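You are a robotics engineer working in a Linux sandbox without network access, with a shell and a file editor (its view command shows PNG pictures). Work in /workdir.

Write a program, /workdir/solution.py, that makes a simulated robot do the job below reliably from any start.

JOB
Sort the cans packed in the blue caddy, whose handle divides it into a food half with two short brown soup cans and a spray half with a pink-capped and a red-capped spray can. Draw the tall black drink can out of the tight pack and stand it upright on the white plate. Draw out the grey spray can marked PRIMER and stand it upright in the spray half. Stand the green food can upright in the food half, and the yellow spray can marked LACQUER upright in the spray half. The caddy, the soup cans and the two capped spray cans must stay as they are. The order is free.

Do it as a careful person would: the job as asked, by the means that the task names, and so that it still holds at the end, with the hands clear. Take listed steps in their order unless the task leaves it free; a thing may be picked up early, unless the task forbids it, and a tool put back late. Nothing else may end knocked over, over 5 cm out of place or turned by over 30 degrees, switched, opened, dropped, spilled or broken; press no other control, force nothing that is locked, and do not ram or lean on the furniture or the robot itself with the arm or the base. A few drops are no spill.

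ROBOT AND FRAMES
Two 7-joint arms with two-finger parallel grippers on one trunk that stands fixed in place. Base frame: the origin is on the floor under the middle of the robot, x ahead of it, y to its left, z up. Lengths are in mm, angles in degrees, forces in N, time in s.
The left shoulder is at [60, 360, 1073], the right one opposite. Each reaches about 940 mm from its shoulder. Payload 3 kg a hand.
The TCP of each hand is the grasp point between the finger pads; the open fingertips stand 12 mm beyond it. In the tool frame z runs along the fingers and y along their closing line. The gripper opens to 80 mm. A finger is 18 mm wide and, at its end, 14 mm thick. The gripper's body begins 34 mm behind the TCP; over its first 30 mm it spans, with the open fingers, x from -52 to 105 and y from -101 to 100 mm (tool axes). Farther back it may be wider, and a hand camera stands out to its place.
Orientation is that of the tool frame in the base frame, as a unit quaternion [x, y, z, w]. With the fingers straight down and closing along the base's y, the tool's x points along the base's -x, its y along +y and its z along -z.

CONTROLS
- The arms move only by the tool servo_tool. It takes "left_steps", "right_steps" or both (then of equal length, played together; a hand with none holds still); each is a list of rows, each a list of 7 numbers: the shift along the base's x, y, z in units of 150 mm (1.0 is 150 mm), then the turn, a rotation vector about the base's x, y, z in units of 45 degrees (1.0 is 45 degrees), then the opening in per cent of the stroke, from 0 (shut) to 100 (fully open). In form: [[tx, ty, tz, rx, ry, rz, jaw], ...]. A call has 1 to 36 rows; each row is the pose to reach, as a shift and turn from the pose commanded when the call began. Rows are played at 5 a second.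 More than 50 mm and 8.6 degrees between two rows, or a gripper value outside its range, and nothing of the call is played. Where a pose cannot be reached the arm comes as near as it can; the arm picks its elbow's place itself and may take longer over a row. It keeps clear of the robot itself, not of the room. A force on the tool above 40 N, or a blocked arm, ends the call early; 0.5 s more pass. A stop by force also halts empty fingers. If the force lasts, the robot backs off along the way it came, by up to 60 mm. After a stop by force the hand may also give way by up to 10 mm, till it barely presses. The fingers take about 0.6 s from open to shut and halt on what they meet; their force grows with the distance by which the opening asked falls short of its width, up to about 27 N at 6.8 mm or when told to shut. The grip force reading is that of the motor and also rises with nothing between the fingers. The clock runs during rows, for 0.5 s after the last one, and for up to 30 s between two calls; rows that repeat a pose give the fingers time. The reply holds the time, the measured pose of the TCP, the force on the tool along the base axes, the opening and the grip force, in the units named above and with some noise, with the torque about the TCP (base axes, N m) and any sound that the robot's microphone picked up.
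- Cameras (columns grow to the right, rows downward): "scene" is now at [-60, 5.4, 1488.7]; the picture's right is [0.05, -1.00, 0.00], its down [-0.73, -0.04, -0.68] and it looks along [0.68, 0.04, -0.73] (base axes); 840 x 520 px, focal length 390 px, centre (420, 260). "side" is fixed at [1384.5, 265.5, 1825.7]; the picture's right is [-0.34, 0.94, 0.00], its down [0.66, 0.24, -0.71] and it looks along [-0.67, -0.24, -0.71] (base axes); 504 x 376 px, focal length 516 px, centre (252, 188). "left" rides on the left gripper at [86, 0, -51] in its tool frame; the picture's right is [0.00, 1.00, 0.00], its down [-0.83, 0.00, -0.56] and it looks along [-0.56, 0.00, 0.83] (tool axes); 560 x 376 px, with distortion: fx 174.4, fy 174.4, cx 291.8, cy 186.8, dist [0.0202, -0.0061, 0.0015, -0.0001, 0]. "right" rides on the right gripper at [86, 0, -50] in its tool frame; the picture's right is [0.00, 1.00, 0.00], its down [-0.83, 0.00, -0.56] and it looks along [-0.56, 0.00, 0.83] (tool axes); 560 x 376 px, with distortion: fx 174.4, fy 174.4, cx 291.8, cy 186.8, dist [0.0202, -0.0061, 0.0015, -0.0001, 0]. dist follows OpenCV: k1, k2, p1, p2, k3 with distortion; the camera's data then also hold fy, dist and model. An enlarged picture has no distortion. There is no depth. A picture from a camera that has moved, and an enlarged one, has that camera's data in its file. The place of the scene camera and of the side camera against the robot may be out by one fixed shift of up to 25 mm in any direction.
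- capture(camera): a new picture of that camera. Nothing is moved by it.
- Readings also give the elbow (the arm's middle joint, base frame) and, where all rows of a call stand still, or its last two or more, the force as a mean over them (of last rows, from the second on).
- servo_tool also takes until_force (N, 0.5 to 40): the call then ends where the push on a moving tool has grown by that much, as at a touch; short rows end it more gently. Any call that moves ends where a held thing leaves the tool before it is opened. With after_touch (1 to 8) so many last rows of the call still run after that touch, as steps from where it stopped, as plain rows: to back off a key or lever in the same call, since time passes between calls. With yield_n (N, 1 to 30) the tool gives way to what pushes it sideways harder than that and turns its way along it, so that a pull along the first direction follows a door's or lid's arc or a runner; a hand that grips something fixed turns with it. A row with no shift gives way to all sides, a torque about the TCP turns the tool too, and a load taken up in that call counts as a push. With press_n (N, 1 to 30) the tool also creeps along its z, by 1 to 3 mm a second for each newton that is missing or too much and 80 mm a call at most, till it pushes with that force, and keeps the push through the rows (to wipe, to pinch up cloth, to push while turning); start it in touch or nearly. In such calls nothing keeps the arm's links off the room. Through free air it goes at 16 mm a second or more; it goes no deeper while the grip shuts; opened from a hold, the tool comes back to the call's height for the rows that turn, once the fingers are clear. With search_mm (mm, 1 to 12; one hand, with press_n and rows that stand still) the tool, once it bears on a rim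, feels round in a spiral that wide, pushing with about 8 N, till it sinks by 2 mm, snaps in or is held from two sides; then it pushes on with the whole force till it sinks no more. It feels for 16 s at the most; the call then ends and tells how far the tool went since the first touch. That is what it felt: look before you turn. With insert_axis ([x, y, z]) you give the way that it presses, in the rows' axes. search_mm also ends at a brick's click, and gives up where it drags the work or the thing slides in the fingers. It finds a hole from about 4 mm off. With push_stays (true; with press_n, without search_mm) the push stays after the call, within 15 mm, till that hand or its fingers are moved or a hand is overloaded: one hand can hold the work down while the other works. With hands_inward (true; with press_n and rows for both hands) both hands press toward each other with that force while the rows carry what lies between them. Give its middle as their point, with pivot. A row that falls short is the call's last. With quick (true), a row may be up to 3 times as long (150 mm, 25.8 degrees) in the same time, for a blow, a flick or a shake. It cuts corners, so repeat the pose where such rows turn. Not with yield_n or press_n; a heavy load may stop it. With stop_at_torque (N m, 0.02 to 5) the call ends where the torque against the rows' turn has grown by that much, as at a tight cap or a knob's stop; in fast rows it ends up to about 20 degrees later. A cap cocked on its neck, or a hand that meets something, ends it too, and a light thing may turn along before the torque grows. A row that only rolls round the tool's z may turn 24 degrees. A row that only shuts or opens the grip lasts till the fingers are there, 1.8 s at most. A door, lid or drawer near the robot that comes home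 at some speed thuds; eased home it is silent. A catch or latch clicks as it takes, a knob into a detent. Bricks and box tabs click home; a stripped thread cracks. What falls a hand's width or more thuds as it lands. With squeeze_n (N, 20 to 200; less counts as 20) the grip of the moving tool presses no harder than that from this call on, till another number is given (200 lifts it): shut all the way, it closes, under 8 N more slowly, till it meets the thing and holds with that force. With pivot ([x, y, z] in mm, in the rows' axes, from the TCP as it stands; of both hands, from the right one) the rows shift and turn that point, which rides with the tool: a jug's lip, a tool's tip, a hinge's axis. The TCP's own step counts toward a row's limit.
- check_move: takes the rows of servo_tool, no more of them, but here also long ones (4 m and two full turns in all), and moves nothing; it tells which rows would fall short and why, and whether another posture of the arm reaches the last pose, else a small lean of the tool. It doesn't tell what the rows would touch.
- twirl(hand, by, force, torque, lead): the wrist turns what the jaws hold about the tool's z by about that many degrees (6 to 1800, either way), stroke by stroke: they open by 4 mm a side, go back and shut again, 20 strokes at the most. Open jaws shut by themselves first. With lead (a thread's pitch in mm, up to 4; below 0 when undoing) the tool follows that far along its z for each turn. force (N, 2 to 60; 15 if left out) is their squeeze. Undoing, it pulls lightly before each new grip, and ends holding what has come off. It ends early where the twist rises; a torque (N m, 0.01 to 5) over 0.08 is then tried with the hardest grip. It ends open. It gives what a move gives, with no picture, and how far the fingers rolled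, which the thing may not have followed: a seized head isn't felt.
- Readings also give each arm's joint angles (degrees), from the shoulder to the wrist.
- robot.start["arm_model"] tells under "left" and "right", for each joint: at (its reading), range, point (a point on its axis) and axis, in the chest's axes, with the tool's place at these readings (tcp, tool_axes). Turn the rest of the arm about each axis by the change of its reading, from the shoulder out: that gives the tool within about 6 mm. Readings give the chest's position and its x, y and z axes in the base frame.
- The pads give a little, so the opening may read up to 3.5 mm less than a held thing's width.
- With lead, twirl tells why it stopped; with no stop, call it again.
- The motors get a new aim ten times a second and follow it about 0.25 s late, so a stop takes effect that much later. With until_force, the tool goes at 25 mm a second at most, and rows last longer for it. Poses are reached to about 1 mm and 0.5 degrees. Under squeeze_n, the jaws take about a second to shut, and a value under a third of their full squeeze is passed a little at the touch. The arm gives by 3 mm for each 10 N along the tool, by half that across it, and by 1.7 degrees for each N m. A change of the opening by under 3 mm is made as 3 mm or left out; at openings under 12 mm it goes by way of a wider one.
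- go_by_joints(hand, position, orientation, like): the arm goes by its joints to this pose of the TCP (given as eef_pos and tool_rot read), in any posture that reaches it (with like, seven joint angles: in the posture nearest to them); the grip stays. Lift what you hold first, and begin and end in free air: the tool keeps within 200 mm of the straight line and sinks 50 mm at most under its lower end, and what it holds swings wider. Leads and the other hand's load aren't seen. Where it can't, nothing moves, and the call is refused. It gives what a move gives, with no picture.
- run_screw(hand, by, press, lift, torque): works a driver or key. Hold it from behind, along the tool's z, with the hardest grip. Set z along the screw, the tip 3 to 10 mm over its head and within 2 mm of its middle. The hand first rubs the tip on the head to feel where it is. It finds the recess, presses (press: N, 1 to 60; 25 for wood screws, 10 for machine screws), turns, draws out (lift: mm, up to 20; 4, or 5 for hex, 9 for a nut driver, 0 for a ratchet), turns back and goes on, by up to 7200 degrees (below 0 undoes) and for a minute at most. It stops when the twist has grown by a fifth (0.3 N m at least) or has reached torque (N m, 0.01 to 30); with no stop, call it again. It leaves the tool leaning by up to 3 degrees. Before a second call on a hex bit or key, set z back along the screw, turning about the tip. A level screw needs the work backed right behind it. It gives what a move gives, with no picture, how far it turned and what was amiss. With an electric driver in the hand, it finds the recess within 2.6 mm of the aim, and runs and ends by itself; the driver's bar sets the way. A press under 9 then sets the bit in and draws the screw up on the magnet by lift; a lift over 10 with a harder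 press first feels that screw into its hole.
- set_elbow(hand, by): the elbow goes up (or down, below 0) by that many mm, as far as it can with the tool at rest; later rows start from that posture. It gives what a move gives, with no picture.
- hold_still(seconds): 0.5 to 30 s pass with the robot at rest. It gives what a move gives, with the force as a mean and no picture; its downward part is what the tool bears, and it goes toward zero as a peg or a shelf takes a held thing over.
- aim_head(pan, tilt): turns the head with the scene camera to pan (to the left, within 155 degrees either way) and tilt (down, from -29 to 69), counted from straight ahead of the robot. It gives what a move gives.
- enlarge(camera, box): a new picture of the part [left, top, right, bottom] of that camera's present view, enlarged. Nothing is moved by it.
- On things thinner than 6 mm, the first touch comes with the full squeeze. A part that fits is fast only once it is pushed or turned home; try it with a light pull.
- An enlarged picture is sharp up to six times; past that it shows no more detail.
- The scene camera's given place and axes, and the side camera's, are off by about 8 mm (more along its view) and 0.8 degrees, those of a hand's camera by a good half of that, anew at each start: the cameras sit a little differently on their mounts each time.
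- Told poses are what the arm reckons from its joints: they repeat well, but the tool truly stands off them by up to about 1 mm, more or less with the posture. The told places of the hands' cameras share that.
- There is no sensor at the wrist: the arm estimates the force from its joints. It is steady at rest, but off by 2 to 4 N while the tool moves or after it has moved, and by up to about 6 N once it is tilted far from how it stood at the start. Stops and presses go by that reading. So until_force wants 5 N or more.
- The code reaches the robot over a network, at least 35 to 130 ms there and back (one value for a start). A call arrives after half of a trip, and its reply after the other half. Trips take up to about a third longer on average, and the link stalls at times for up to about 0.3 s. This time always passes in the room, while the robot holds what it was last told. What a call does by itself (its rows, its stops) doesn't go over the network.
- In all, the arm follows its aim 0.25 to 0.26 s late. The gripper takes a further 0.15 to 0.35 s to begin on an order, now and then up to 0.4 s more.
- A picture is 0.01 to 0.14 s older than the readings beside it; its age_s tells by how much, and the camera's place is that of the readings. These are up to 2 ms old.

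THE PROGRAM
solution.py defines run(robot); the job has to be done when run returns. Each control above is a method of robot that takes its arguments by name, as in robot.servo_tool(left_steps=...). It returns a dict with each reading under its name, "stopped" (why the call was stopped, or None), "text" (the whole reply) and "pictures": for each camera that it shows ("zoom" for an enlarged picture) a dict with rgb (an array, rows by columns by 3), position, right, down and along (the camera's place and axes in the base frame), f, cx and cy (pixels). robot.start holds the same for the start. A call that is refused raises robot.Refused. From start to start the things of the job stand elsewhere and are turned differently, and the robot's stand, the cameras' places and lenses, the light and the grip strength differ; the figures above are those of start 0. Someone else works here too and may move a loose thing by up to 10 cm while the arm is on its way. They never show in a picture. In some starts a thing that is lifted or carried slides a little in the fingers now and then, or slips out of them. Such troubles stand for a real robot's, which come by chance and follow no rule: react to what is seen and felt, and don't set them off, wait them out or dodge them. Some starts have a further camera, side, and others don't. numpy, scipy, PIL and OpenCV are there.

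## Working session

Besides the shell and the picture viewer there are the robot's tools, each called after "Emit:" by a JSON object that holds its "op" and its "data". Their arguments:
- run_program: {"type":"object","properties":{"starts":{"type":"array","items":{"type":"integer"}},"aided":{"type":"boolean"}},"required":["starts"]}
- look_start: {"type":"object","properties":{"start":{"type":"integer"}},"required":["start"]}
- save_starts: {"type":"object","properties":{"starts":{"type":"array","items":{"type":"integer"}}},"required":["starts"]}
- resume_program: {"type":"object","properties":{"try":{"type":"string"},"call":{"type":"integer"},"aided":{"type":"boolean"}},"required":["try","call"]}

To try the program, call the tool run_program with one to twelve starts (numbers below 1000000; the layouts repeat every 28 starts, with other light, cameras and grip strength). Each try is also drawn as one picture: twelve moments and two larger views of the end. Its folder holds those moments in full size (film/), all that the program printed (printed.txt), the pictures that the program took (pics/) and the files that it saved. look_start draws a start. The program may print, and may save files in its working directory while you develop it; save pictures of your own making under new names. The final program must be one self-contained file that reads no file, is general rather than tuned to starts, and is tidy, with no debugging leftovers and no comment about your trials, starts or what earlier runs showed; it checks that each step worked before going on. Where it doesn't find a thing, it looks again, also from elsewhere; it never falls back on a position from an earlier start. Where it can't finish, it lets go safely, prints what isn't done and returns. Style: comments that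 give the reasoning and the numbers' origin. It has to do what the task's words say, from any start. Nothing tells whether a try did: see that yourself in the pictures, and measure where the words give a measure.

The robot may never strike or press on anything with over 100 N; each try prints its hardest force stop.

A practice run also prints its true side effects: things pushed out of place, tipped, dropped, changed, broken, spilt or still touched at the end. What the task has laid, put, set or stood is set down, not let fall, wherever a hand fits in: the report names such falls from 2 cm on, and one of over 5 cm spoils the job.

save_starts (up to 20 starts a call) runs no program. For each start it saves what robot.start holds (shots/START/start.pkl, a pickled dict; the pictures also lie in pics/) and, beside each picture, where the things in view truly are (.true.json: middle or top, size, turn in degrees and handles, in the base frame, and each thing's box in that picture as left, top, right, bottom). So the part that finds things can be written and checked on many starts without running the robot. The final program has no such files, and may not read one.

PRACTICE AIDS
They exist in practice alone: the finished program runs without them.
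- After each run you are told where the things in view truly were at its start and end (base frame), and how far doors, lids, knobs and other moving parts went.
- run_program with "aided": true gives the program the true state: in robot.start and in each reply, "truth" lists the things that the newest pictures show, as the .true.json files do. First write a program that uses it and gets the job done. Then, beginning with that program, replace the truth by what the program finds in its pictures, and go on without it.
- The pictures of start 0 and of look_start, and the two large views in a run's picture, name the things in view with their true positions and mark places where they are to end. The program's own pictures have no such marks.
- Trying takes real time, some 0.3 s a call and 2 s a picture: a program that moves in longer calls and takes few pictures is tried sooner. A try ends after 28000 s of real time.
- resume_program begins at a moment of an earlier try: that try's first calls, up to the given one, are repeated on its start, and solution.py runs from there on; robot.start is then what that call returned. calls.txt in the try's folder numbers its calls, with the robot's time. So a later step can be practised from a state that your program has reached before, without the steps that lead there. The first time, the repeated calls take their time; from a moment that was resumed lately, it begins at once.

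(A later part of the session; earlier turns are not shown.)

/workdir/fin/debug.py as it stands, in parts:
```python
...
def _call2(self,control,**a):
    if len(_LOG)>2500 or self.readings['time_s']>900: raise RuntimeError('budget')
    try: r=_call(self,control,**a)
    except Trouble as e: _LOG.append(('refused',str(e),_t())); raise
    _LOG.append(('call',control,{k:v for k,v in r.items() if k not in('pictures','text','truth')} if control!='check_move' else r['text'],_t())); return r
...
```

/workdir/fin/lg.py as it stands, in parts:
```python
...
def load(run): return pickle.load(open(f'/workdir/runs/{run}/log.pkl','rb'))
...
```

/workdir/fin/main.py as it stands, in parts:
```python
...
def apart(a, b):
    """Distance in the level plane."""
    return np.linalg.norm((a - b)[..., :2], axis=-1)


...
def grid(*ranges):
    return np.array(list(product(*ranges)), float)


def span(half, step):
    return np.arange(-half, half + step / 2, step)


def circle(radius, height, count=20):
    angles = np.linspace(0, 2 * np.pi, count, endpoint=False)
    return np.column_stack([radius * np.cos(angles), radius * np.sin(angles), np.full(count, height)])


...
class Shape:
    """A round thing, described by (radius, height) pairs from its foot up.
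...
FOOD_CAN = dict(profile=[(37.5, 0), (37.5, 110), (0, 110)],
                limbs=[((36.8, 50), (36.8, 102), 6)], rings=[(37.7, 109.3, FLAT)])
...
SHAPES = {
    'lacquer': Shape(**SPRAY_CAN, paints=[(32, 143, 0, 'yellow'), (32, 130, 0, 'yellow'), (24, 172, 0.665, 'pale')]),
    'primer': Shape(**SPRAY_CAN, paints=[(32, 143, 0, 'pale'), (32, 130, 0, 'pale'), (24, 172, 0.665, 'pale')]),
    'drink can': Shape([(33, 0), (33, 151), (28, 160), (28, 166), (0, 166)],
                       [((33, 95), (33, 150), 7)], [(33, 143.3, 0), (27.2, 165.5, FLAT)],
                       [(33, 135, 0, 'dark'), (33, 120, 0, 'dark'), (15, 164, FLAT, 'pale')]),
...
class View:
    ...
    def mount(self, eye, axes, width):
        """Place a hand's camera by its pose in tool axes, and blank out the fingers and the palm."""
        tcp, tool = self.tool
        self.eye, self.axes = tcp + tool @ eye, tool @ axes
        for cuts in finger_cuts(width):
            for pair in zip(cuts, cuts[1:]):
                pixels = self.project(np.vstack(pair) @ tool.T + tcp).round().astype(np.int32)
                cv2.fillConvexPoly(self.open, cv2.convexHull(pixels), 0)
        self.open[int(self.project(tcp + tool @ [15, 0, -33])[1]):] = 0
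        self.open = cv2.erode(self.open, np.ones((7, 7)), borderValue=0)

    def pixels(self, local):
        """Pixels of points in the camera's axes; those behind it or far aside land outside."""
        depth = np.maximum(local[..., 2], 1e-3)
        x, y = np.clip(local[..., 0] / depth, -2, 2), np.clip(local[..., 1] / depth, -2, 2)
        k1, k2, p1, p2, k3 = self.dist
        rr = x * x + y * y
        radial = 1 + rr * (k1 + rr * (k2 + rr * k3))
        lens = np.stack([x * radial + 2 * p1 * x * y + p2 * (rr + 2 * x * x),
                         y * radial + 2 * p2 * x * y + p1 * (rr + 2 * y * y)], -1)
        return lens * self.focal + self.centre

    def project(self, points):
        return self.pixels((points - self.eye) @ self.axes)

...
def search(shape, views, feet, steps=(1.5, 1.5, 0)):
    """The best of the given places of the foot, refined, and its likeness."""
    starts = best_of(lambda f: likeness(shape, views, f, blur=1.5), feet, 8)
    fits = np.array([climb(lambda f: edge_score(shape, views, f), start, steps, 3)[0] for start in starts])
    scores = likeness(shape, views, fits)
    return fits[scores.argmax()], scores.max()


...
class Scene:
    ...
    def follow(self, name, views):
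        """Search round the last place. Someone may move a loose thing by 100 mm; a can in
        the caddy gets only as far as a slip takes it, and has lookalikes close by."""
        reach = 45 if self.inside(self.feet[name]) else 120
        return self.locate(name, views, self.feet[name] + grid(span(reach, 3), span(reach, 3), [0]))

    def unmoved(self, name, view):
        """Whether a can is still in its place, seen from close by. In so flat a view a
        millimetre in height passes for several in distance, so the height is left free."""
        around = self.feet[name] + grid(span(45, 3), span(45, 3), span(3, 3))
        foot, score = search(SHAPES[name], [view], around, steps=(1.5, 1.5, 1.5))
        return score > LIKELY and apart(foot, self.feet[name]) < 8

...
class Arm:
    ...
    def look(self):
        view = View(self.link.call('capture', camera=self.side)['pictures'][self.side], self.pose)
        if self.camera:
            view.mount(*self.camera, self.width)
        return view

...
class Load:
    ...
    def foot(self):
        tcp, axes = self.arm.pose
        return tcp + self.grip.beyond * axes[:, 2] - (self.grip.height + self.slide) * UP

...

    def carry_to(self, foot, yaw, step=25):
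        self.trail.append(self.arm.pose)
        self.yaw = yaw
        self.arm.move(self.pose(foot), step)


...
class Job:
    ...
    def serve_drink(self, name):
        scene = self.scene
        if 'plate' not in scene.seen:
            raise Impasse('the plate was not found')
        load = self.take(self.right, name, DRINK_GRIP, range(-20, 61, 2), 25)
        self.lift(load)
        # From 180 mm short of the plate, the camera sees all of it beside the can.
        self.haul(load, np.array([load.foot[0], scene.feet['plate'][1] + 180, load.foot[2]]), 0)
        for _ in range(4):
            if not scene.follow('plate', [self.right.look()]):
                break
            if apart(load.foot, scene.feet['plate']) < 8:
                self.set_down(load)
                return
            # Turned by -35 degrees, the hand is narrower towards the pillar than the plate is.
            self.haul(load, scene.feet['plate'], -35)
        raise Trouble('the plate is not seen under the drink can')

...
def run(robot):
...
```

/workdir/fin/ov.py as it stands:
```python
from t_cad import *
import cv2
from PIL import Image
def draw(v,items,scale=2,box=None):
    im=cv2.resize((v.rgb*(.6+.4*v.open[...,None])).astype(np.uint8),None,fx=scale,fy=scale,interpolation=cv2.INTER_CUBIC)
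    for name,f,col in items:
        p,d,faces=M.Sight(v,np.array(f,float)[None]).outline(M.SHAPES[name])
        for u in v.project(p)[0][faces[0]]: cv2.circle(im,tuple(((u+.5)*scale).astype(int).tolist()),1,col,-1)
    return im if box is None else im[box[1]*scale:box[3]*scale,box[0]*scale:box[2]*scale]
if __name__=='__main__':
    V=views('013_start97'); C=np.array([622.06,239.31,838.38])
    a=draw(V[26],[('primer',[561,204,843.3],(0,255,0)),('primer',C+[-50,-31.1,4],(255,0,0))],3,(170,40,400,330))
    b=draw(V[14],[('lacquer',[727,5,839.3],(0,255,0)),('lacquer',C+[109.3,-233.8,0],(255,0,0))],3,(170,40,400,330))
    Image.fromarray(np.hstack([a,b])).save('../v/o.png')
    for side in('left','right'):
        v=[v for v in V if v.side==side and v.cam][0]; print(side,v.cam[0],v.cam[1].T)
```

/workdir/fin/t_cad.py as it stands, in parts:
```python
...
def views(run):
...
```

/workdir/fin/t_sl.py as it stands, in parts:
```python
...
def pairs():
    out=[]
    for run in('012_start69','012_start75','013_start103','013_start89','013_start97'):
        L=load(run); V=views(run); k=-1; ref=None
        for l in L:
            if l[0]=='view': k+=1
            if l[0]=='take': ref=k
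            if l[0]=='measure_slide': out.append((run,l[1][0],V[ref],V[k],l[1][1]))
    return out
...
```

```bash
cd /workdir/fin; timeout 560 python3 mock.py 0 5 13 19 22 | grep -v "^The " | cut -c1-330; timeout 200 python3 mock.py | cut -c1-250
```

```text
== 0 [670. 190.] [  24. -256.] [ -70. -250.] [ -59. -438.]
   tight 1.7 left None [  70. -114.  172.] 80.0
   tight 1.7 left None [  70. -114.  172.] 80.0
   tight 1.7 left None [ 67. -36. 172.] 72.0
 gap=135 e=0 q4=71 q1=44 q3=25 J=0 | la gap=145 e=0 q4=66 q1=68 q3=43 J=2 | pr gap=141 e=0 q4=67 q1=76 q3=47 J=4 | dr gap=70 e=0 q4=73 q1=72 q3=44 J=0 | gr gap=124 e=0 q4=89 q1=73 q3=45 J=1
182 calls 219 s {'lac': [68.0, -36.0, 4.0], 'gre': [-63.0, 0.0, 4.0], 'pri': [71.0, -114.0, 4.0], 'dri': [-59.0, -438.0, 6.0]}
== 5 [720. 190.] [  95. -252.] [ -99. -236.] [   0. -410.]
   tight 1.7 left None [  70. -114.  172.] 80.0
   tight 1.7 left None [  70. -114.  172.] 80.0
   tight 1.7 left None [ 67. -36. 172.] 72.0
   tight 2.5 left None [ -99. -236.   95.] 80.0
   tight 2.5 left None [ -99. -236.   95.] 80.0
   tight 2.5 left None [-63.   0.  99.] 80.0
   tight 2.5 left None [-63.   0. 116.] 80.0
 gap=152 e=0 q4=49 q1=20 q3=22 J=0 | la gap=132 e=0 q4=36 q1=49 q3=28 J=2 | pr gap=143 e=0 q4=35 q1=66 q3=31 J=3 | dr gap=117 e=0 q4=57 q1=78 q3=62 J=0 | gr gap=150 e=0 q4=83 q1=78 q3=60 J=2
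182 calls 220 s {'lac': [68.0, -36.0, 4.0], 'gre': [-63.0, 0.0, 4.0], 'pri': [71.0, -114.0, 4.0], 'dri': [0.0, -410.0, 6.0]}
== 13 [620. 240.] [ 107. -235.] [ -83. -250.] [  20. -424.]
   tight 1.7 left None [  70. -114.  172.] 80.0
   tight 1.7 left None [  70. -114.  172.] 80.0
   tight 1.7 left None [ 67. -36. 172.] 72.0
 gap=65 e=0 q4=77 q1=50 q3=31 J=0 | la gap=90 e=0 q4=76 q1=58 q3=30 J=2 | pr gap=51 e=0 q4=77 q1=65 q3=29 J=2 | dr gap=66 e=0 q4=69 q1=59 q3=20 J=0 | gr gap=99 e=0 q4=106 q1=49 q3=19 J=0
182 calls 218 s {'lac': [68.0, -36.0, 4.0], 'gre': [-63.0, 0.0, 4.0], 'pri': [71.0, -114.0, 4.0], 'dri': [20.0, -424.0, 6.0]}
== 19 [670. 140.] [-104. -355.] [ -34. -236.] [  59. -433.]
   tight 1.7 left None [  70. -114.  172.] 80.0
   tight 1.7 left None [  70. -114.  172.] 80.0
   tight 1.7 left None [ 67. -36. 172.] 72.0
   tight 2.5 left None [ -34. -236.   95.] 80.0
   tight 2.5 left None [ -34. -236.   95.] 80.0
   tight 2.5 left None [-63.   0.  99.] 80.0
   tight 2.5 left None [-63.   0. 116.] 80.0
 gap=156 e=0 q4=67 q1=30 q3=27 J=1 | la gap=68 e=1 q4=75 q1=62 q3=87 J=40 | pr gap=156 e=0 q4=66 q1=69 q3=30 J=1 | dr gap=96 e=0 q4=86 q1=74 q3=54 J=0 | gr gap=124 e=0 q4=71 q1=72 q3=51 J=2
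182 calls 220 s {'lac': [68.0, -36.0, 4.0], 'gre': [-63.0, 0.0, 4.0], 'pri': [71.0, -114.0, 4.0], 'dri': [59.0, -433.0, 6.0]}
== 22 [620. 240.] [  55. -244.] [ -70. -250.] [  15. -414.]
   tight 1.7 left None [  70. -114.  172.] 80.0
   tight 1.7 left None [  70. -114.  172.] 80.0
   tight 1.7 left None [ 67. -36. 172.] 72.0
 gap=65 e=0 q4=77 q1=25 q3=31 J=0 | la gap=98 e=0 q4=76 q1=64 q3=31 J=2 | pr gap=66 e=0 q4=77 q1=69 q3=25 J=2 | dr gap=76 e=0 q4=69 q1=63 q3=25 J=0 | gr gap=110 e=0 q4=106 q1=56 q3=21 J=1
182 calls 218 s {'lac': [68.0, -36.0, 4.0], 'gre': [-63.0, 0.0, 4.0], 'pri': [71.0, -114.0, 4.0], 'dri': [15.0, -414.0, 6.0]}
   tight 1.7 left None [  70. -114.  172.] 80.0
   tight 1.7 left None [  70. -114.  172.] 80.0
   tight 1.7 left None [ 67. -36. 172.] 72.0
The lacquer stands in the spray half.
The primer stands in the spray half.
The drink can stands on the plate.
The green can stands in the food half.
 gap=135 e=0 q4=71 q1=44 q3=25 J=0 | la gap=145 e=0 q4=66 q1=68 q3=43 J=2 | pr gap=141 e=0 q4=67 q1=76 q3=47 J=4 | dr gap=70 e=0 q4=73 q1=72 q3=44 J=0 | gr gap=124 e=0 q4=89 q1=73 q3=45 J=1
182 calls 219 s {'lac': [68.0, -36.0, 4.0], 'gre': [-63.0, 0.0, 4.0], 'pri': [71.0, -114.0, 4.0], 'dri': [-59.0, -438.0, 6.0]}
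   tight -8.9 right lacquer [ -47. -296.  156.] 63.3
   tight -8.9 right lacquer [ -47. -296.  162.] 63.3
lacquer: the held thing left the tool
   tight -8.9 right lacquer [ -47. -296.  156.] 63.3
   tight -8.9 right lacquer [ -47. -296.  162.] 63.3
lacquer: the lacquer slid in the fingers
   tight -8.9 right lacquer [ -47. -296.  172.] 63.3
   tight -8.9 right lacquer [ -47. -296.  156.] 63.3
   tight -8.9 right lacquer [ -47. -296.  162.] 63.3
   tight -8.9 right lacquer [ -47. -296.  197.] 63.3
   tight 1.7 left None [  70. -114.  172.] 80.0
   tight 1.7 left None [  70. -114.  172.] 80.0
primer: the held thing left the tool
   tight 1.7 left None [  70. -114.  172.] 80.0
   tight 1.7 left None [  70. -114.  172.] 80.0
   tight 1.7 left None [ 67. -36. 172.] 72.0
   tight 2.5 left None [ -34. -236.   95.] 80.0
   tight 2.5 left None [ -34. -236.   95.] 80.0
   tight 2.5 left None [-63.   0.  99.] 80.0
   tight 2.5 left None [-63.   0. 116.] 80.0
The lacquer stands in the spray half.
The primer stands in the spray half.
The drink can stands on the plate.
The green can stands in the food half.
 gap=136 e=0 q4=71 q1=20 q3=25 J=0 | la gap=147 e=4 q4=65 q1=148 q3=159 J=72 | pr gap=165 e=0 q4=66 q1=138 q3=159 J=18 | dr gap=110 e=1 q4=72 q1=113 q3=87 J=0 | gr gap=135 e=0 q4=81 q1=112 q3=87 J=3
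294 calls 350 s {'lac': [68.0, -36.0, 4.0], 'gre': [-63.0, 0.0, 4.0], 'pri': [71.0, -114.0, 4.0], 'dri': [59.0, -433.0, 6.0]}
```

```bash
cd /workdir/fin; cat > t_g5.py <<'EOF'
from t_sl import *
paints=[(37, 98, 0, 'green'), (37, 60, 0, 'green'), (20, 108, M.FLAT, 'pale')]
VAR={'now':M.SHAPES['green can'],
 '103':M.Shape(M.FOOD_CAN['profile'],M.FOOD_CAN['limbs'],[(37.7,109.3,M.FLAT),(36.8,103,0)],paints),
 '104':M.Shape(M.FOOD_CAN['profile'],M.FOOD_CAN['limbs'],[(37.7,109.3,M.FLAT),(37,104.5,0)],paints)}
for run in('012_start69','013_start103','013_start89','013_start97'):
    L=load(run); V=views(run); k=0
    for l in L:
        if l[0]=='search' and l[1]=='green can' and l[4]>.52:
            k+=1
            if k>(12 if run[4:] in('start103','start89') else 3): break
            vs=[V[i] for i in l[2]]; f=l[3]; G=f+M.grid(M.span(120,3),M.span(120,3),[0]); o=f'{run[4:]} v{l[2][0]}x{len(vs)} {f[:2].round(1)} '
            for n,sh in VAR.items():
                b,s=M.search(sh,vs,G); s2=M.search(sh,vs,G[M.apart(G,f)>30])[1]; b3=M.search(sh,vs,f+M.grid(M.span(9,3),M.span(9,3),M.span(3,3)),steps=(1.5,1.5,1.5))[0]
                o+=f'| {(b-f)[:2].round(1)} {s:.2f}/{s2:.2f} 3d{M.apart(b3,f):.1f} '
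            print(o)
EOF
python3 t_g5.py
```

```text
start69 v6x4 [537.5 -10.2] | [0. 0.] 0.63/0.28 3d0.0 | [0.  0.4] 0.64/0.28 3d0.4 | [0.  0.4] 0.64/0.28 3d0.4 
start69 v26x1 [537.1  -8.7] | [0. 0.] 0.60/0.41 3d2.7 | [0. 0.] 0.61/0.42 3d2.7 | [-0.4  0. ] 0.62/0.44 3d2.7 
start69 v32x1 [537.8  -7.5] | [0. 0.] 0.65/0.54 3d2.5 | [0. 0.] 0.64/0.58 3d3.9 | [ 0.4 -0.4] 0.64/0.58 3d3.5 
start103 v8x4 [636.6 -95.8] | [-24.4 123.8] 0.73/0.73 3d0.4 | [-24.4 124.5] 0.74/0.74 3d0.8 | [-24.8 124.1] 0.75/0.75 3d0.8 
start103 v12x1 [635.1 -98.1] | [0. 0.] 0.64/0.59 3d5.7 | [ 0.  -0.4] 0.65/0.59 3d5.9 | [-0.4 -0.4] 0.63/0.60 3d7.8 
start103 v39x1 [636.6 -95.1] | [-22.1 121.9] 0.65/0.65 3d0.4 | [-22.1 121.9] 0.68/0.68 3d3.0 | [-22.1 121.9] 0.68/0.68 3d0.8 
start103 v40x1 [637.4 -97.3] | [0. 0.] 0.64/0.36 3d0.8 | [0. 0.] 0.66/0.37 3d0.8 | [-0.4  0.4] 0.66/0.37 3d1.7 
start103 v41x1 [636.2 -95.4] | [0. 0.] 0.66/0.55 3d0.0 | [ 1.1 -1.5] 0.65/0.55 3d4.7 | [ 0.  -0.4] 0.64/0.55 3d4.7 
start103 v48x4 [ 638.8 -109.4] | [0. 0.] 0.60/0.65 3d1.9 | [0. 0.] 0.62/0.27 3d1.9 | [0. 0.] 0.61/0.27 3d1.9 
start103 v52x1 [ 638.8 -109. ] | [0. 0.] 0.55/0.42 3d0.0 | [ 1.5 -1.1] 0.55/0.37 3d1.1 | [ 1.1 -0.8] 0.55/0.37 3d2.7 
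start103 v53x1 [ 638.8 -109. ] | [0. 0.] 0.66/0.43 3d0.5 | [ 0.  -0.4] 0.65/0.42 3d2.4 | [ 0.4 -0.4] 0.66/0.42 3d2.1 
start103 v54x1 [ 605.8 -174.7] | [0. 0.] 0.71/0.39 3d3.0 | [0. 0.] 0.71/0.38 3d1.1 | [0. 0.] 0.70/0.37 3d1.5 
start103 v59x4 [ 605.4 -173.2] | [0. 0.] 0.63/0.27 3d0.0 | [0. 0.] 0.64/0.26 3d0.0 | [0. 0.] 0.64/0.26 3d0.0 
start103 v63x1 [ 605.4 -171.3] | [0. 0.] 0.56/0.38 3d1.9 | [-0.4  0. ] 0.58/0.41 3d6.5 | [-0.4  0. ] 0.56/0.41 3d7.0 
start103 v64x1 [ 603.9 -170.5] | [0. 0.] 0.61/0.52 3d1.2 | [0.4 0. ] 0.65/0.52 3d0.4 | [0. 0.] 0.65/0.52 3d0.8 
start89 v8x4 [622.2 -46.3] | [ 39.4 126. ] 0.67/0.67 3d0.0 | [ 39.4 126. ] 0.69/0.69 3d0.0 | [ 39.4 126. ] 0.70/0.70 3d0.0 
start89 v27x4 [622.6 -46.7] | [ 37.1 125.2] 0.69/0.69 3d0.8 | [ 38.6 126.4] 0.70/0.70 3d0.8 | [ 37.1 125.6] 0.71/0.71 3d0.8 
start89 v51x1 [620.3 -43.7] | [0. 0.] 0.66/0.66 3d0.0 | [-0.4  0.4] 0.67/0.66 3d0.0 | [ 41.6 123. ] 0.68/0.68 3d0.0 
start89 v52x1 [621.1 -44.4] | [0. 0.] 0.67/0.50 3d4.0 | [-0.4 -0.4] 0.67/0.51 3d4.0 | [0. 0.] 0.68/0.51 3d4.0 
start89 v53x1 [621.5 -44.8] | [0. 0.] 0.69/0.41 3d5.5 | [ 0.  -0.4] 0.65/0.76 3d5.5 | [0. 0.] 0.66/0.78 3d5.5 
start89 v57x1 [656.2 190.3] | [0. 0.] 0.82/0.81 3d1.1 | [ 0.8 -0.4] 0.76/0.75 3d0.4 | [ 0.8 -0.4] 0.78/0.78 3d0.4 
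start89 v58x4 [657.1 190.5] | [  3.4 113.2] 0.86/0.86 3d0.0 | [  3.4 113.2] 0.84/0.84 3d0.0 | [  3.4 113.2] 0.85/0.85 3d0.0 
start97 v8x4 [538.1  -9.4] | [0. 0.] 0.56/0.30 3d0.0 | [0. 0.] 0.57/0.31 3d0.0 | [0. 0.] 0.56/0.31 3d0.0 
start97 v12x1 [ 626.6 -120.1] | [0. 0.] 0.56/0.38 3d0.0 | [0. 0.] 0.57/0.36 3d1.5 | [0. 0.] 0.57/0.36 3d1.9 
start97 v31x4 [538.1  -8.3] | [0. 0.] 0.55/0.67 3d0.4 | [0.4 0. ] 0.55/0.31 3d1.1 | [0.4 0. ] 0.55/0.31 3d1.1 
```

```bash
cd /workdir/fin; sed -i 's/return score > LIKELY and apart(foot, self.feet\[name\]) < 8/return score > LIKELY and apart(foot, self.feet[name]) < 12/' main.py; grep -n "score > LIKELY" main.py; sed -i "s/self.readings\['time_s'\]>900/self.readings['time_s']>1300/" debug.py; cat main.py debug.py > ../solution.py; python3 -c "import ast;ast.parse(open('../solution.py').read())"
```

```text
565:        return score > LIKELY and apart(foot, self.feet[name]) < 12
```

Emit:
{"op": "run_program", "data": {"starts": [125,134,142,160]}}

```text
start 125: the program ran to its end; ended at 262 s after 197 calls; force stops 0; side effects: none; picture: runs/014_start125/film.png
truly, at the start (base frame, mm): drink can middle [562.0, 276.0, 926.0], turned -90.0 degrees; side plate middle [640.0, -184.0, 849.0], turned -82.0 degrees; primer spray can middle [561.0, 204.0, 934.0], turned -90.0 degrees; can of green lentils middle [537.0, -10.0, 895.0], turned 16.0 degrees; lacquer spray can middle [727.0, 5.0, 930.0], turned 172.0 degrees; lid middle [672.0, 356.0, 1035.0], turned -90.0 degrees; primer can button middle [561.0, 204.0, 1037.0], slid to -0.0 (shut 0.0, open 4.0); lid middle [678.0, 289.0, 997.0], turned -90.0 degrees; lacquer can button middle [727.0, 5.0, 1033.0], slid to -0.0 (shut 0.0, open 4.0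); can of soup middle [562.0, 353.0, 898.0], turned -90.0 degrees; air freshener can middle [677.0, 358.0, 943.0], turned -90.0 degrees; penetrating oil can middle [679.0, 289.0, 925.0], turned -90.0 degrees; carry caddy middle [620.0, 240.0, 945.0], turned -90.0 degrees; can of soup middle [561.0, 127.0, 898.0], turned -90.0 degrees
truly, at the end (base frame, mm): drink can middle [640.0, -183.0, 928.0], turned -152.0 degrees; side plate middle [640.0, -184.0, 849.0], turned -82.0 degrees; primer spray can middle [691.0, 124.0, 934.0], turned -41.0 degrees; can of green lentils middle [558.0, 238.0, 898.0], turned 84.0 degrees; lacquer spray can middle [690.0, 204.0, 934.0], turned -123.0 degrees; lid middle [673.0, 356.0, 1034.0], turned -90.0 degrees; can of soup middle [562.0, 353.0, 898.0], turned -90.0 degrees; lid middle [679.0, 289.0, 996.0], turned -90.0 degrees
truly, parts that move: primer can button slides from 0 (shut) to 4 (open) mm: -0 at the start, -0 to -0 on the way, -0 at the end; lacquer can button slides from 0 (shut) to 4 (open) mm: -0 at the start, -0 to -0 on the way, -0 at the end; paint tin handle turns from 0 (shut) to 205 (open) degrees: -0 at the start, -0 to -0 on the way, -0 at the end
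The lacquer stands in the spray half.
The primer stands in the spray half.
The drink can stands on the plate.
The green can stands in the food half.

start 134: the program ran to its end; ended at 416 s after 304 calls; force stops 0; side effects: none; picture: runs/014_start134/film.png
truly, at the start (base frame, mm): drink can middle [562.0, 276.0, 926.0], turned -90.0 degrees; side plate middle [635.0, -174.0, 849.0], turned -174.0 degrees; primer spray can middle [561.0, 204.0, 934.0], turned -90.0 degrees; caddy top [679.0, 239.0, 844.0], turned -90.0 degrees; can of green lentils middle [550.0, -10.0, 894.0], turned -90.0 degrees; caddy top [562.0, 240.0, 843.0], turned -90.0 degrees; lacquer spray can middle [675.0, -4.0, 930.0], turned -159.0 degrees; lacquer can button middle [675.0, -4.0, 1032.0], slid to -0.0 (shut 0.0, open 4.0); primer can button middle [561.0, 204.0, 1037.0], slid to -0.0 (shut 0.0, open 4.0); lid middle [672.0, 356.0, 1035.0], turned -90.0 degrees; lid middle [678.0, 289.0, 997.0], turned -90.0 degrees; can of soup middle [562.0, 353.0, 898.0], turned -90.0 degrees; carry caddy middle [620.0, 240.0, 945.0], turned -90.0 degrees; air freshener can middle [677.0, 358.0, 943.0], turned -90.0 degrees; penetrating oil can middle [679.0, 289.0, 925.0], turned -90.0 degrees; can of soup middle [561.0, 127.0, 898.0], turned -90.0 degrees
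truly, at the end (base frame, mm): drink can middle [632.0, -174.0, 928.0], turned -152.0 degrees; side plate middle [635.0, -174.0, 849.0], turned -174.0 degrees; primer spray can middle [691.0, 126.0, 934.0], turned -43.0 degrees; caddy top [680.0, 239.0, 843.0], turned -90.0 degrees; can of green lentils middle [560.0, 241.0, 898.0], turned -22.0 degrees; lacquer spray can middle [691.0, 205.0, 934.0], turned -99.0 degrees; lid middle [673.0, 356.0, 1034.0], turned -90.0 degrees; can of soup middle [562.0, 353.0, 898.0], turned -90.0 degrees; lid middle [680.0, 289.0, 996.0], turned -90.0 degrees
truly, parts that move: lacquer can button slides from 0 (shut) to 4 (open) mm: -0 at the start, -0 to -0 on the way, -0 at the end; primer can button slides from 0 (shut) to 4 (open) mm: -0 at the start, -0 to -0 on the way, -0 at the end; paint tin handle turns from 0 (shut) to 205 (open) degrees: -0 at the start, -0 to -0 on the way, -0 at the end
primer: stopped in row 3 (left hand): the held thing left the tool; the commanded pose is now the measured one
drink can: the plate is not seen under the drink can
The lacquer stands in the spray half.
The primer stands in the spray half.
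The drink can stands on the plate.
The green can stands in the food half.

start 142: the program ran to its end; ended at 336 s after 252 calls; force stops 0; side effects: none; picture: runs/014_start142/film.png
truly, at the start (base frame, mm): drink can middle [562.0, 176.0, 926.0], turned -90.0 degrees; side plate middle [627.0, -288.0, 849.0], turned 174.0 degrees; primer spray can middle [561.0, 104.0, 934.0], turned -90.0 degrees; caddy top [679.0, 140.0, 844.0], turned -90.0 degrees; can of green lentils middle [563.0, -102.0, 894.0], turned 114.0 degrees; lacquer spray can middle [711.0, -100.0, 930.0], turned 170.0 degrees; lid middle [671.0, 256.0, 1035.0], turned -90.0 degrees; lid middle [678.0, 190.0, 997.0], turned -90.0 degrees; primer can button middle [561.0, 104.0, 1037.0], slid to -0.0 (shut 0.0, open 4.0); lacquer can button middle [711.0, -100.0, 1033.0], slid to -0.0 (shut 0.0, open 4.0); air freshener can middle [677.0, 259.0, 943.0], turned -90.0 degrees; can of soup middle [562.0, 253.0, 898.0], turned -90.0 degrees; penetrating oil can middle [679.0, 190.0, 925.0], turned -90.0 degrees; can of soup middle [561.0, 27.0, 898.0], turned -90.0 degrees; carry caddy middle [620.0, 140.0, 945.0], turned -90.0 degrees
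truly, at the end (base frame, mm): drink can middle [625.0, -289.0, 928.0], turned -149.0 degrees; side plate middle [627.0, -288.0, 849.0], turned 174.0 degrees; primer spray can middle [691.0, 27.0, 935.0], turned -42.0 degrees; caddy top [680.0, 140.0, 844.0], turned -90.0 degrees; can of green lentils middle [557.0, 139.0, 898.0], turned -174.0 degrees; lacquer spray can middle [689.0, 103.0, 935.0], turned -115.0 degrees; lid middle [672.0, 256.0, 1035.0], turned -90.0 degrees; can of soup middle [562.0, 253.0, 898.0], turned -90.0 degrees
truly, parts that move: primer can button slides from 0 (shut) to 4 (open) mm: -0 at the start, -0 to -0 on the way, -0 at the end; lacquer can button slides from 0 (shut) to 4 (open) mm: -0 at the start, -0 to -0 on the way, -0 at the end; paint tin handle turns from 0 (shut) to 205 (open) degrees: -0 at the start, -0 to -0 on the way, -0 at the end
lacquer: stopped in row 6 (right hand): the held thing left the tool; the commanded pose is now the measured one
The lacquer stands in the spray half.
The primer stands in the spray half.
The drink can stands on the plate.
The green can stands in the food half.

start 160: the program ran to its end; ended at 787 s after 569 calls; force stops 0; side effects: none; picture: runs/014_start160/film.png
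truly, at the start (base frame, mm): drink can middle [612.0, 276.0, 926.0], turned -90.0 degrees; side plate middle [676.0, -159.0, 849.0], turned 0.0 degrees; primer spray can middle [611.0, 204.0, 934.0], turned -90.0 degrees; can of green lentils middle [618.0, 4.0, 894.0], turned 100.0 degrees; lacquer spray can middle [775.0, -13.0, 930.0], turned -92.0 degrees; primer can button middle [611.0, 204.0, 1037.0], slid to -0.0 (shut 0.0, open 4.0); lid middle [722.0, 356.0, 1035.0], turned -90.0 degrees; lid middle [728.0, 289.0, 997.0], turned -90.0 degrees; can of soup middle [612.0, 353.0, 898.0], turned -90.0 degrees; lacquer can button middle [775.0, -13.0, 1033.0], slid to -0.0 (shut 0.0, open 4.0); carry caddy middle [670.0, 240.0, 945.0], turned -90.0 degrees; air freshener can middle [727.0, 358.0, 943.0], turned -90.0 degrees; penetrating oil can middle [729.0, 289.0, 925.0], turned -90.0 degrees; can of soup middle [611.0, 127.0, 898.0], turned -90.0 degrees
truly, at the end (base frame, mm): drink can middle [677.0, -158.0, 928.0], turned -150.0 degrees; side plate middle [676.0, -159.0, 849.0], turned 0.0 degrees; primer spray can middle [740.0, 126.0, 934.0], turned -39.0 degrees; can of green lentils middle [608.0, 240.0, 898.0], turned 175.0 degrees; lacquer spray can middle [738.0, 204.0, 934.0], turned -27.0 degrees
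truly, parts that move: primer can button slides from 0 (shut) to 4 (open) mm: -0 at the start, -0 to -0 on the way, -0 at the end; lacquer can button slides from 0 (shut) to 4 (open) mm: -0 at the start, -0 to -0 on the way, -0 at the end; paint tin handle turns from 0 (shut) to 205 (open) degrees: -0 at the start, -0 to -0 on the way, -0 at the end
drink can: the plate is not seen under the drink can
drink can: the plate is not seen under the drink can
drink can: the plate is not seen under the drink can
drink can: the plate is not seen under the drink can
drink can: the plate is not seen under the drink can
drink can: the plate is not seen under the drink can
drink can: the plate is not seen under the drink can
The lacquer stands in the spray half.
The primer stands in the spray half.
The drink can stands on the plate.
The green can stands in the food half.
```

```bash
cd /workdir/fin; for r in 125 134 142 160; do echo == $r; python3 lg.py 014_start$r | grep "plate" | awk '{printf "%s; ", $0} END {print ""}' | sed 's/see plate //g' | cut -c1-1800; done
cat > t_v.py <<'EOF'
from t_sl import *
from ov import draw
ims=[]
for run,P in(('014_start160',[676,-159,839.3]),('014_start134',[635,-174,839.3])):
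    V=views(run); S=[l for l in load(run) if l[0]=='search' and l[1]=='plate' and len(l[2])==1][:2]
    ims.append(np.hstack([draw(V[l[2][0]],[('plate',P,(0,255,0)),('plate',l[3],(255,0,0))],2,(60,0,520,330)) for l in S]))
Image.fromarray(np.vstack(ims)).save('../v/o.png')
EOF
python3 t_v.py
```

```text
== 125
45 v8 [  19.6 -422.8] 1.13/0.99; 178 v37 [  19.6 -422.4] 1.21/0.71; 182 v38 [  20.  -423.5] 0.87/0.60; 252 v51 [  19.6 -423.2] 0.89/0.71; 
== 134
47 v8 [  10.7 -416.9] 1.08/0.72; 151 v27 [  10.7 -416.9] 1.09/0.76; 249 v50 [  11.1 -415.4] 1.17/0.72; 252 v51 [  17.5 -422.5] 0.69/0.64; 254 v52 [  29.5 -427.7] 0.69/0.65; 304 v57 [  11.1 -416.9] 1.11/0.80; 329 v67 [  11.1 -416.5] 1.20/0.71; 332 v68 [  11.5 -414.6] 0.85/0.65; 406 v82 [  13.3 -418. ] 0.85/0.74; 
== 142
46 v8 [   3.3 -426.3] 1.09/0.69; 117 v21 [   3.3 -426.3] 1.08/0.80; 254 v50 [   3.3 -426.7] 1.20/0.72; 257 v51 [   1.8 -423.7] 0.90/0.62; 327 v64 [   2.6 -426. ] 0.83/0.55; 
== 160
45 v8 [   5.5 -398.1] 1.09/0.62; 186 v37 [   5.8 -397.7] 1.17/0.67; 189 v38 [  26.8 -415.7] 0.69/0.74; 237 v43 [   5.1 -398.1] 1.10/0.66; 262 v53 [   6.2 -398.5] 1.21/0.67; 265 v54 [  19.7 -418.7] 0.69/0.64; 310 v59 [   5.1 -398.1] 1.09/0.61; 333 v69 [   6.2 -398.5] 1.21/0.68; 337 v70 [  13.3 -407.1] 0.68/0.66; 383 v75 [   5.1 -397.7] 1.10/0.72; 407 v85 [   5.8 -398.1] 1.20/0.68; 410 v86 [  25.7 -415.7] 0.68/0.74; 459 v91 [   5.1 -397.7] 1.10/0.62; 482 v101 [   6.2 -397.7] 1.18/0.70; 485 v102 [  15.2 -403.7] 0.69/0.66; 531 v107 [   4.7 -397.3] 1.08/0.62; 554 v117 [   5.5 -397.7] 1.19/0.70; 558 v118 [  13.3 -404.8] 0.68/0.64; 604 v123 [   4.7 -397.7] 1.08/0.63; 629 v133 [   5.8 -397.7] 1.20/0.69; 632 v134 [  15.2 -404.5] 0.69/0.67; 679 v139 [   5.1 -397.7] 1.08/0.69; 702 v149 [   5.8 -398.1] 1.20/0.68; 706 v150 [   2.8 -396.6] 0.78/0.65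; 778 v163 [   4.7 -397.3] 0.87/0.56; 
```

View /workdir/v/o.png

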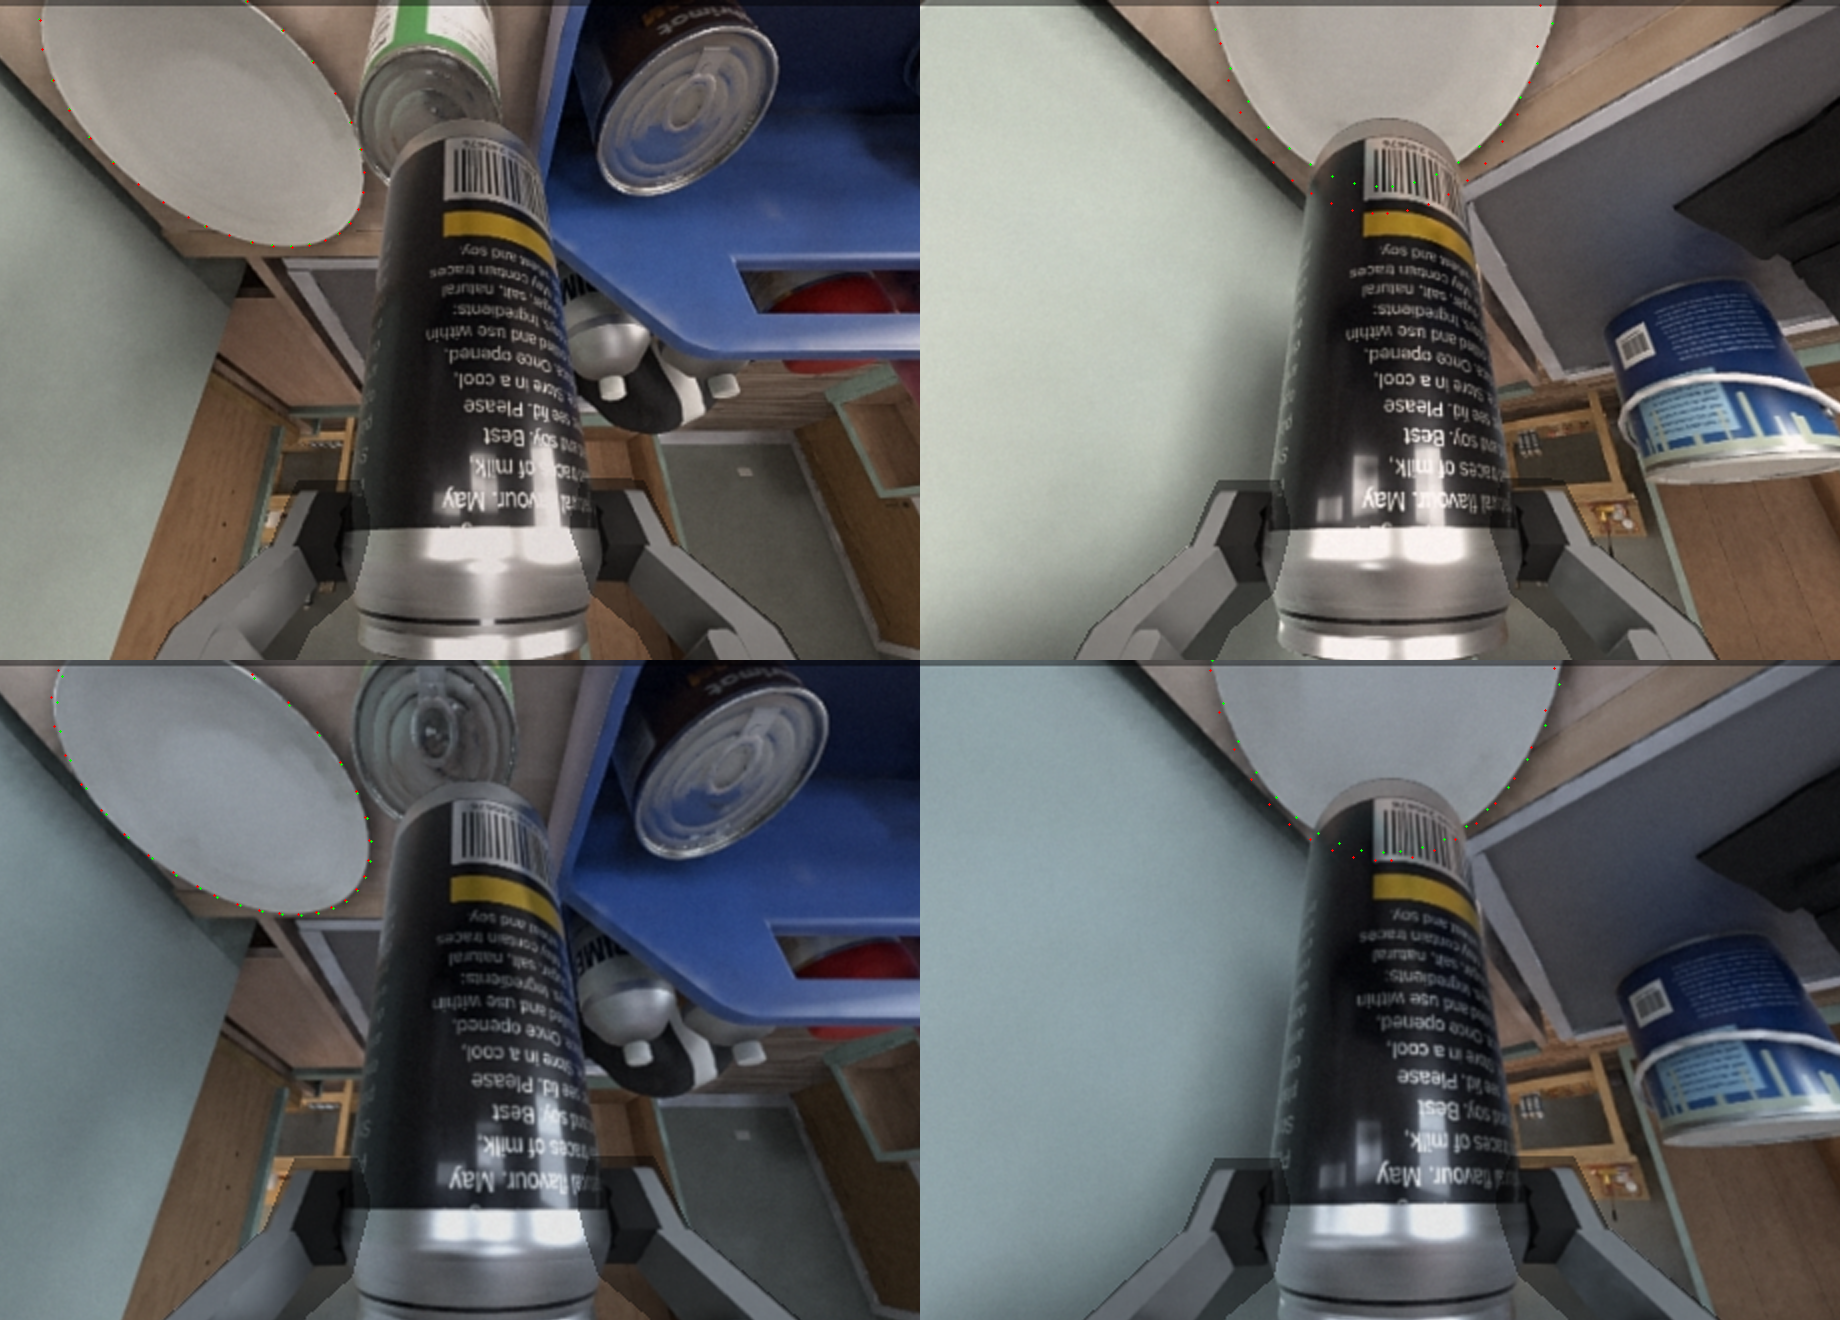

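```bash
cd /workdir/fin; python3 - <<'EOF'
s=open('main.py').read()
def rep(a,b,n=1):
    global s
    assert s.count(a)==n,(s.count(a),a)
    s=s.replace(a,b)
rep('''            for pair in zip(cuts, cuts[1:]):
                pixels = self.project(np.vstack(pair) @ tool.T + tcp).round().astype(np.int32)
                cv2.fillConvexPoly(self.open, cv2.convexHull(pixels), 0)
''','''            for pair in zip(cuts, cuts[1:]):
                self.blank(np.vstack(pair) @ tool.T + tcp)
''')
rep('''    def pixels(self, local):
''','''    def blank(self, points):
        """Leave out of account what lies behind the convex solid with these corners."""
        cv2.fillConvexPoly(self.open, cv2.convexHull(self.project(points).round().astype(np.int32)), 0)

    def pixels(self, local):
''')
rep('''    def carry_to(self, foot, yaw, step=25):
''','''    def look_past(self):
        """A picture with the can blanked out, so that its print is not taken for edges behind it."""
        view = self.arm.look()
        view.blank(self.foot + np.vstack([circle(r + 4, h) for r, h in SHAPES[self.name].profile - [0, 4]]))
        return view

    def carry_to(self, foot, yaw, step=25):
''')
rep("scene.follow('plate', [self.right.look()])","scene.follow('plate', [load.look_past()])")
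rep("""            if apart(load.foot, scene.feet['plate']) < 8:
""","""            if apart(load.foot, scene.feet['plate']) < 15:      # its flat well leaves 25 mm all round
""")
open('main.py','w').write(s)
EOF
cat > t_pl.py <<'EOF'
from t_sl import *
from ov import draw
ims=[]
for run,P in(('014_start160',[676,-159,839.3]),('014_start134',[635,-174,839.3]),('014_start125',[640,-184,839.3]),('014_start142',[627,-288,839.3])):
    V=views(run); P=np.array(P)
    for l in [l for l in load(run) if l[0]=='search' and l[1]=='plate' and len(l[2])==1][:8]:
        v=V[l[2][0]]; v.blank(foot(v,'drink can')+np.vstack([M.circle(r+4,h) for r,h in M.SHAPES['drink can'].profile-[0,4]]))
        G=P+M.grid(M.span(120,3),M.span(120,3),[0]); f,s=M.search(M.SHAPES['plate'],[v],G); f2,s2=M.search(M.SHAPES['plate'],[v],G[M.apart(G,P)>35])
        print(run[4:],v.no,(foot(v,'drink can')-P).round(),(f-P)[:2].round(1),round(s,2),(f2-P)[:2].round(),round(s2,2))
    ims.append(draw(v,[('plate',f,(255,0,0))],1,(60,0,520,330)))
Image.fromarray(np.hstack(ims)).save('../v/o.png')
EOF
python3 t_pl.py
```

```text
start160 37 [-64. 181. 151.] [0.  0.4] 1.18 [-25. -30.] 0.66
start160 38 [  1.   1. 150.] [-0.8  0.8] 0.81 [ 29. -34.] 0.63
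start160 53 [-64. 180. 149.] [0.  0.4] 1.2 [-36. -29.] 0.66
start160 54 [  0.  -0. 150.] [-2.6  1.1] 0.81 [ 23. -20.] 0.67
start160 69 [-65. 180. 151.] [0.4 0. ] 1.21 [-32. -28.] 0.68
start160 70 [  0.   0. 151.] [-2.2  1.5] 0.81 [ 25. -34.] 0.63
start160 85 [-65. 181. 150.] [0.  0.4] 1.2 [-31. -26.] 0.68
start160 86 [  0.  -1. 150.] [-1.9  0.8] 0.81 [ 26. -33.] 0.63
start134 50 [-72. 178. 151.] [-1.9 -0.8] 1.18 [-31. -14.] 0.66
start134 51 [ -1.  -1. 152.] [-2.6  0.4] 0.79 [ 38. -12.] 0.61
start134 52 [  4.  -7. 151.] [-1.5  0.8] 0.8 [ 38. -24.] 0.64
start134 67 [-72. 178. 151.] [-2.2 -1.5] 1.2 [-32. -15.] 0.66
start134 68 [ -2.  -1. 152.] [-1.9  0. ] 0.79 [ 37. -12.] 0.61
start125 37 [-77. 180. 158.] [0.8 0. ] 1.21 [-32.  -9.] 0.66
start125 38 [  1.   0. 158.] [ 1.1 -1.1] 0.81 [ 34. -12.] 0.61
start142 50 [-67. 180. 151.] [-1.9 -0.4] 1.21 [-35. -14.] 0.65
start142 51 [ -3.   1. 151.] [-1.5  0.8] 0.81 [ 33. -26.] 0.59
```

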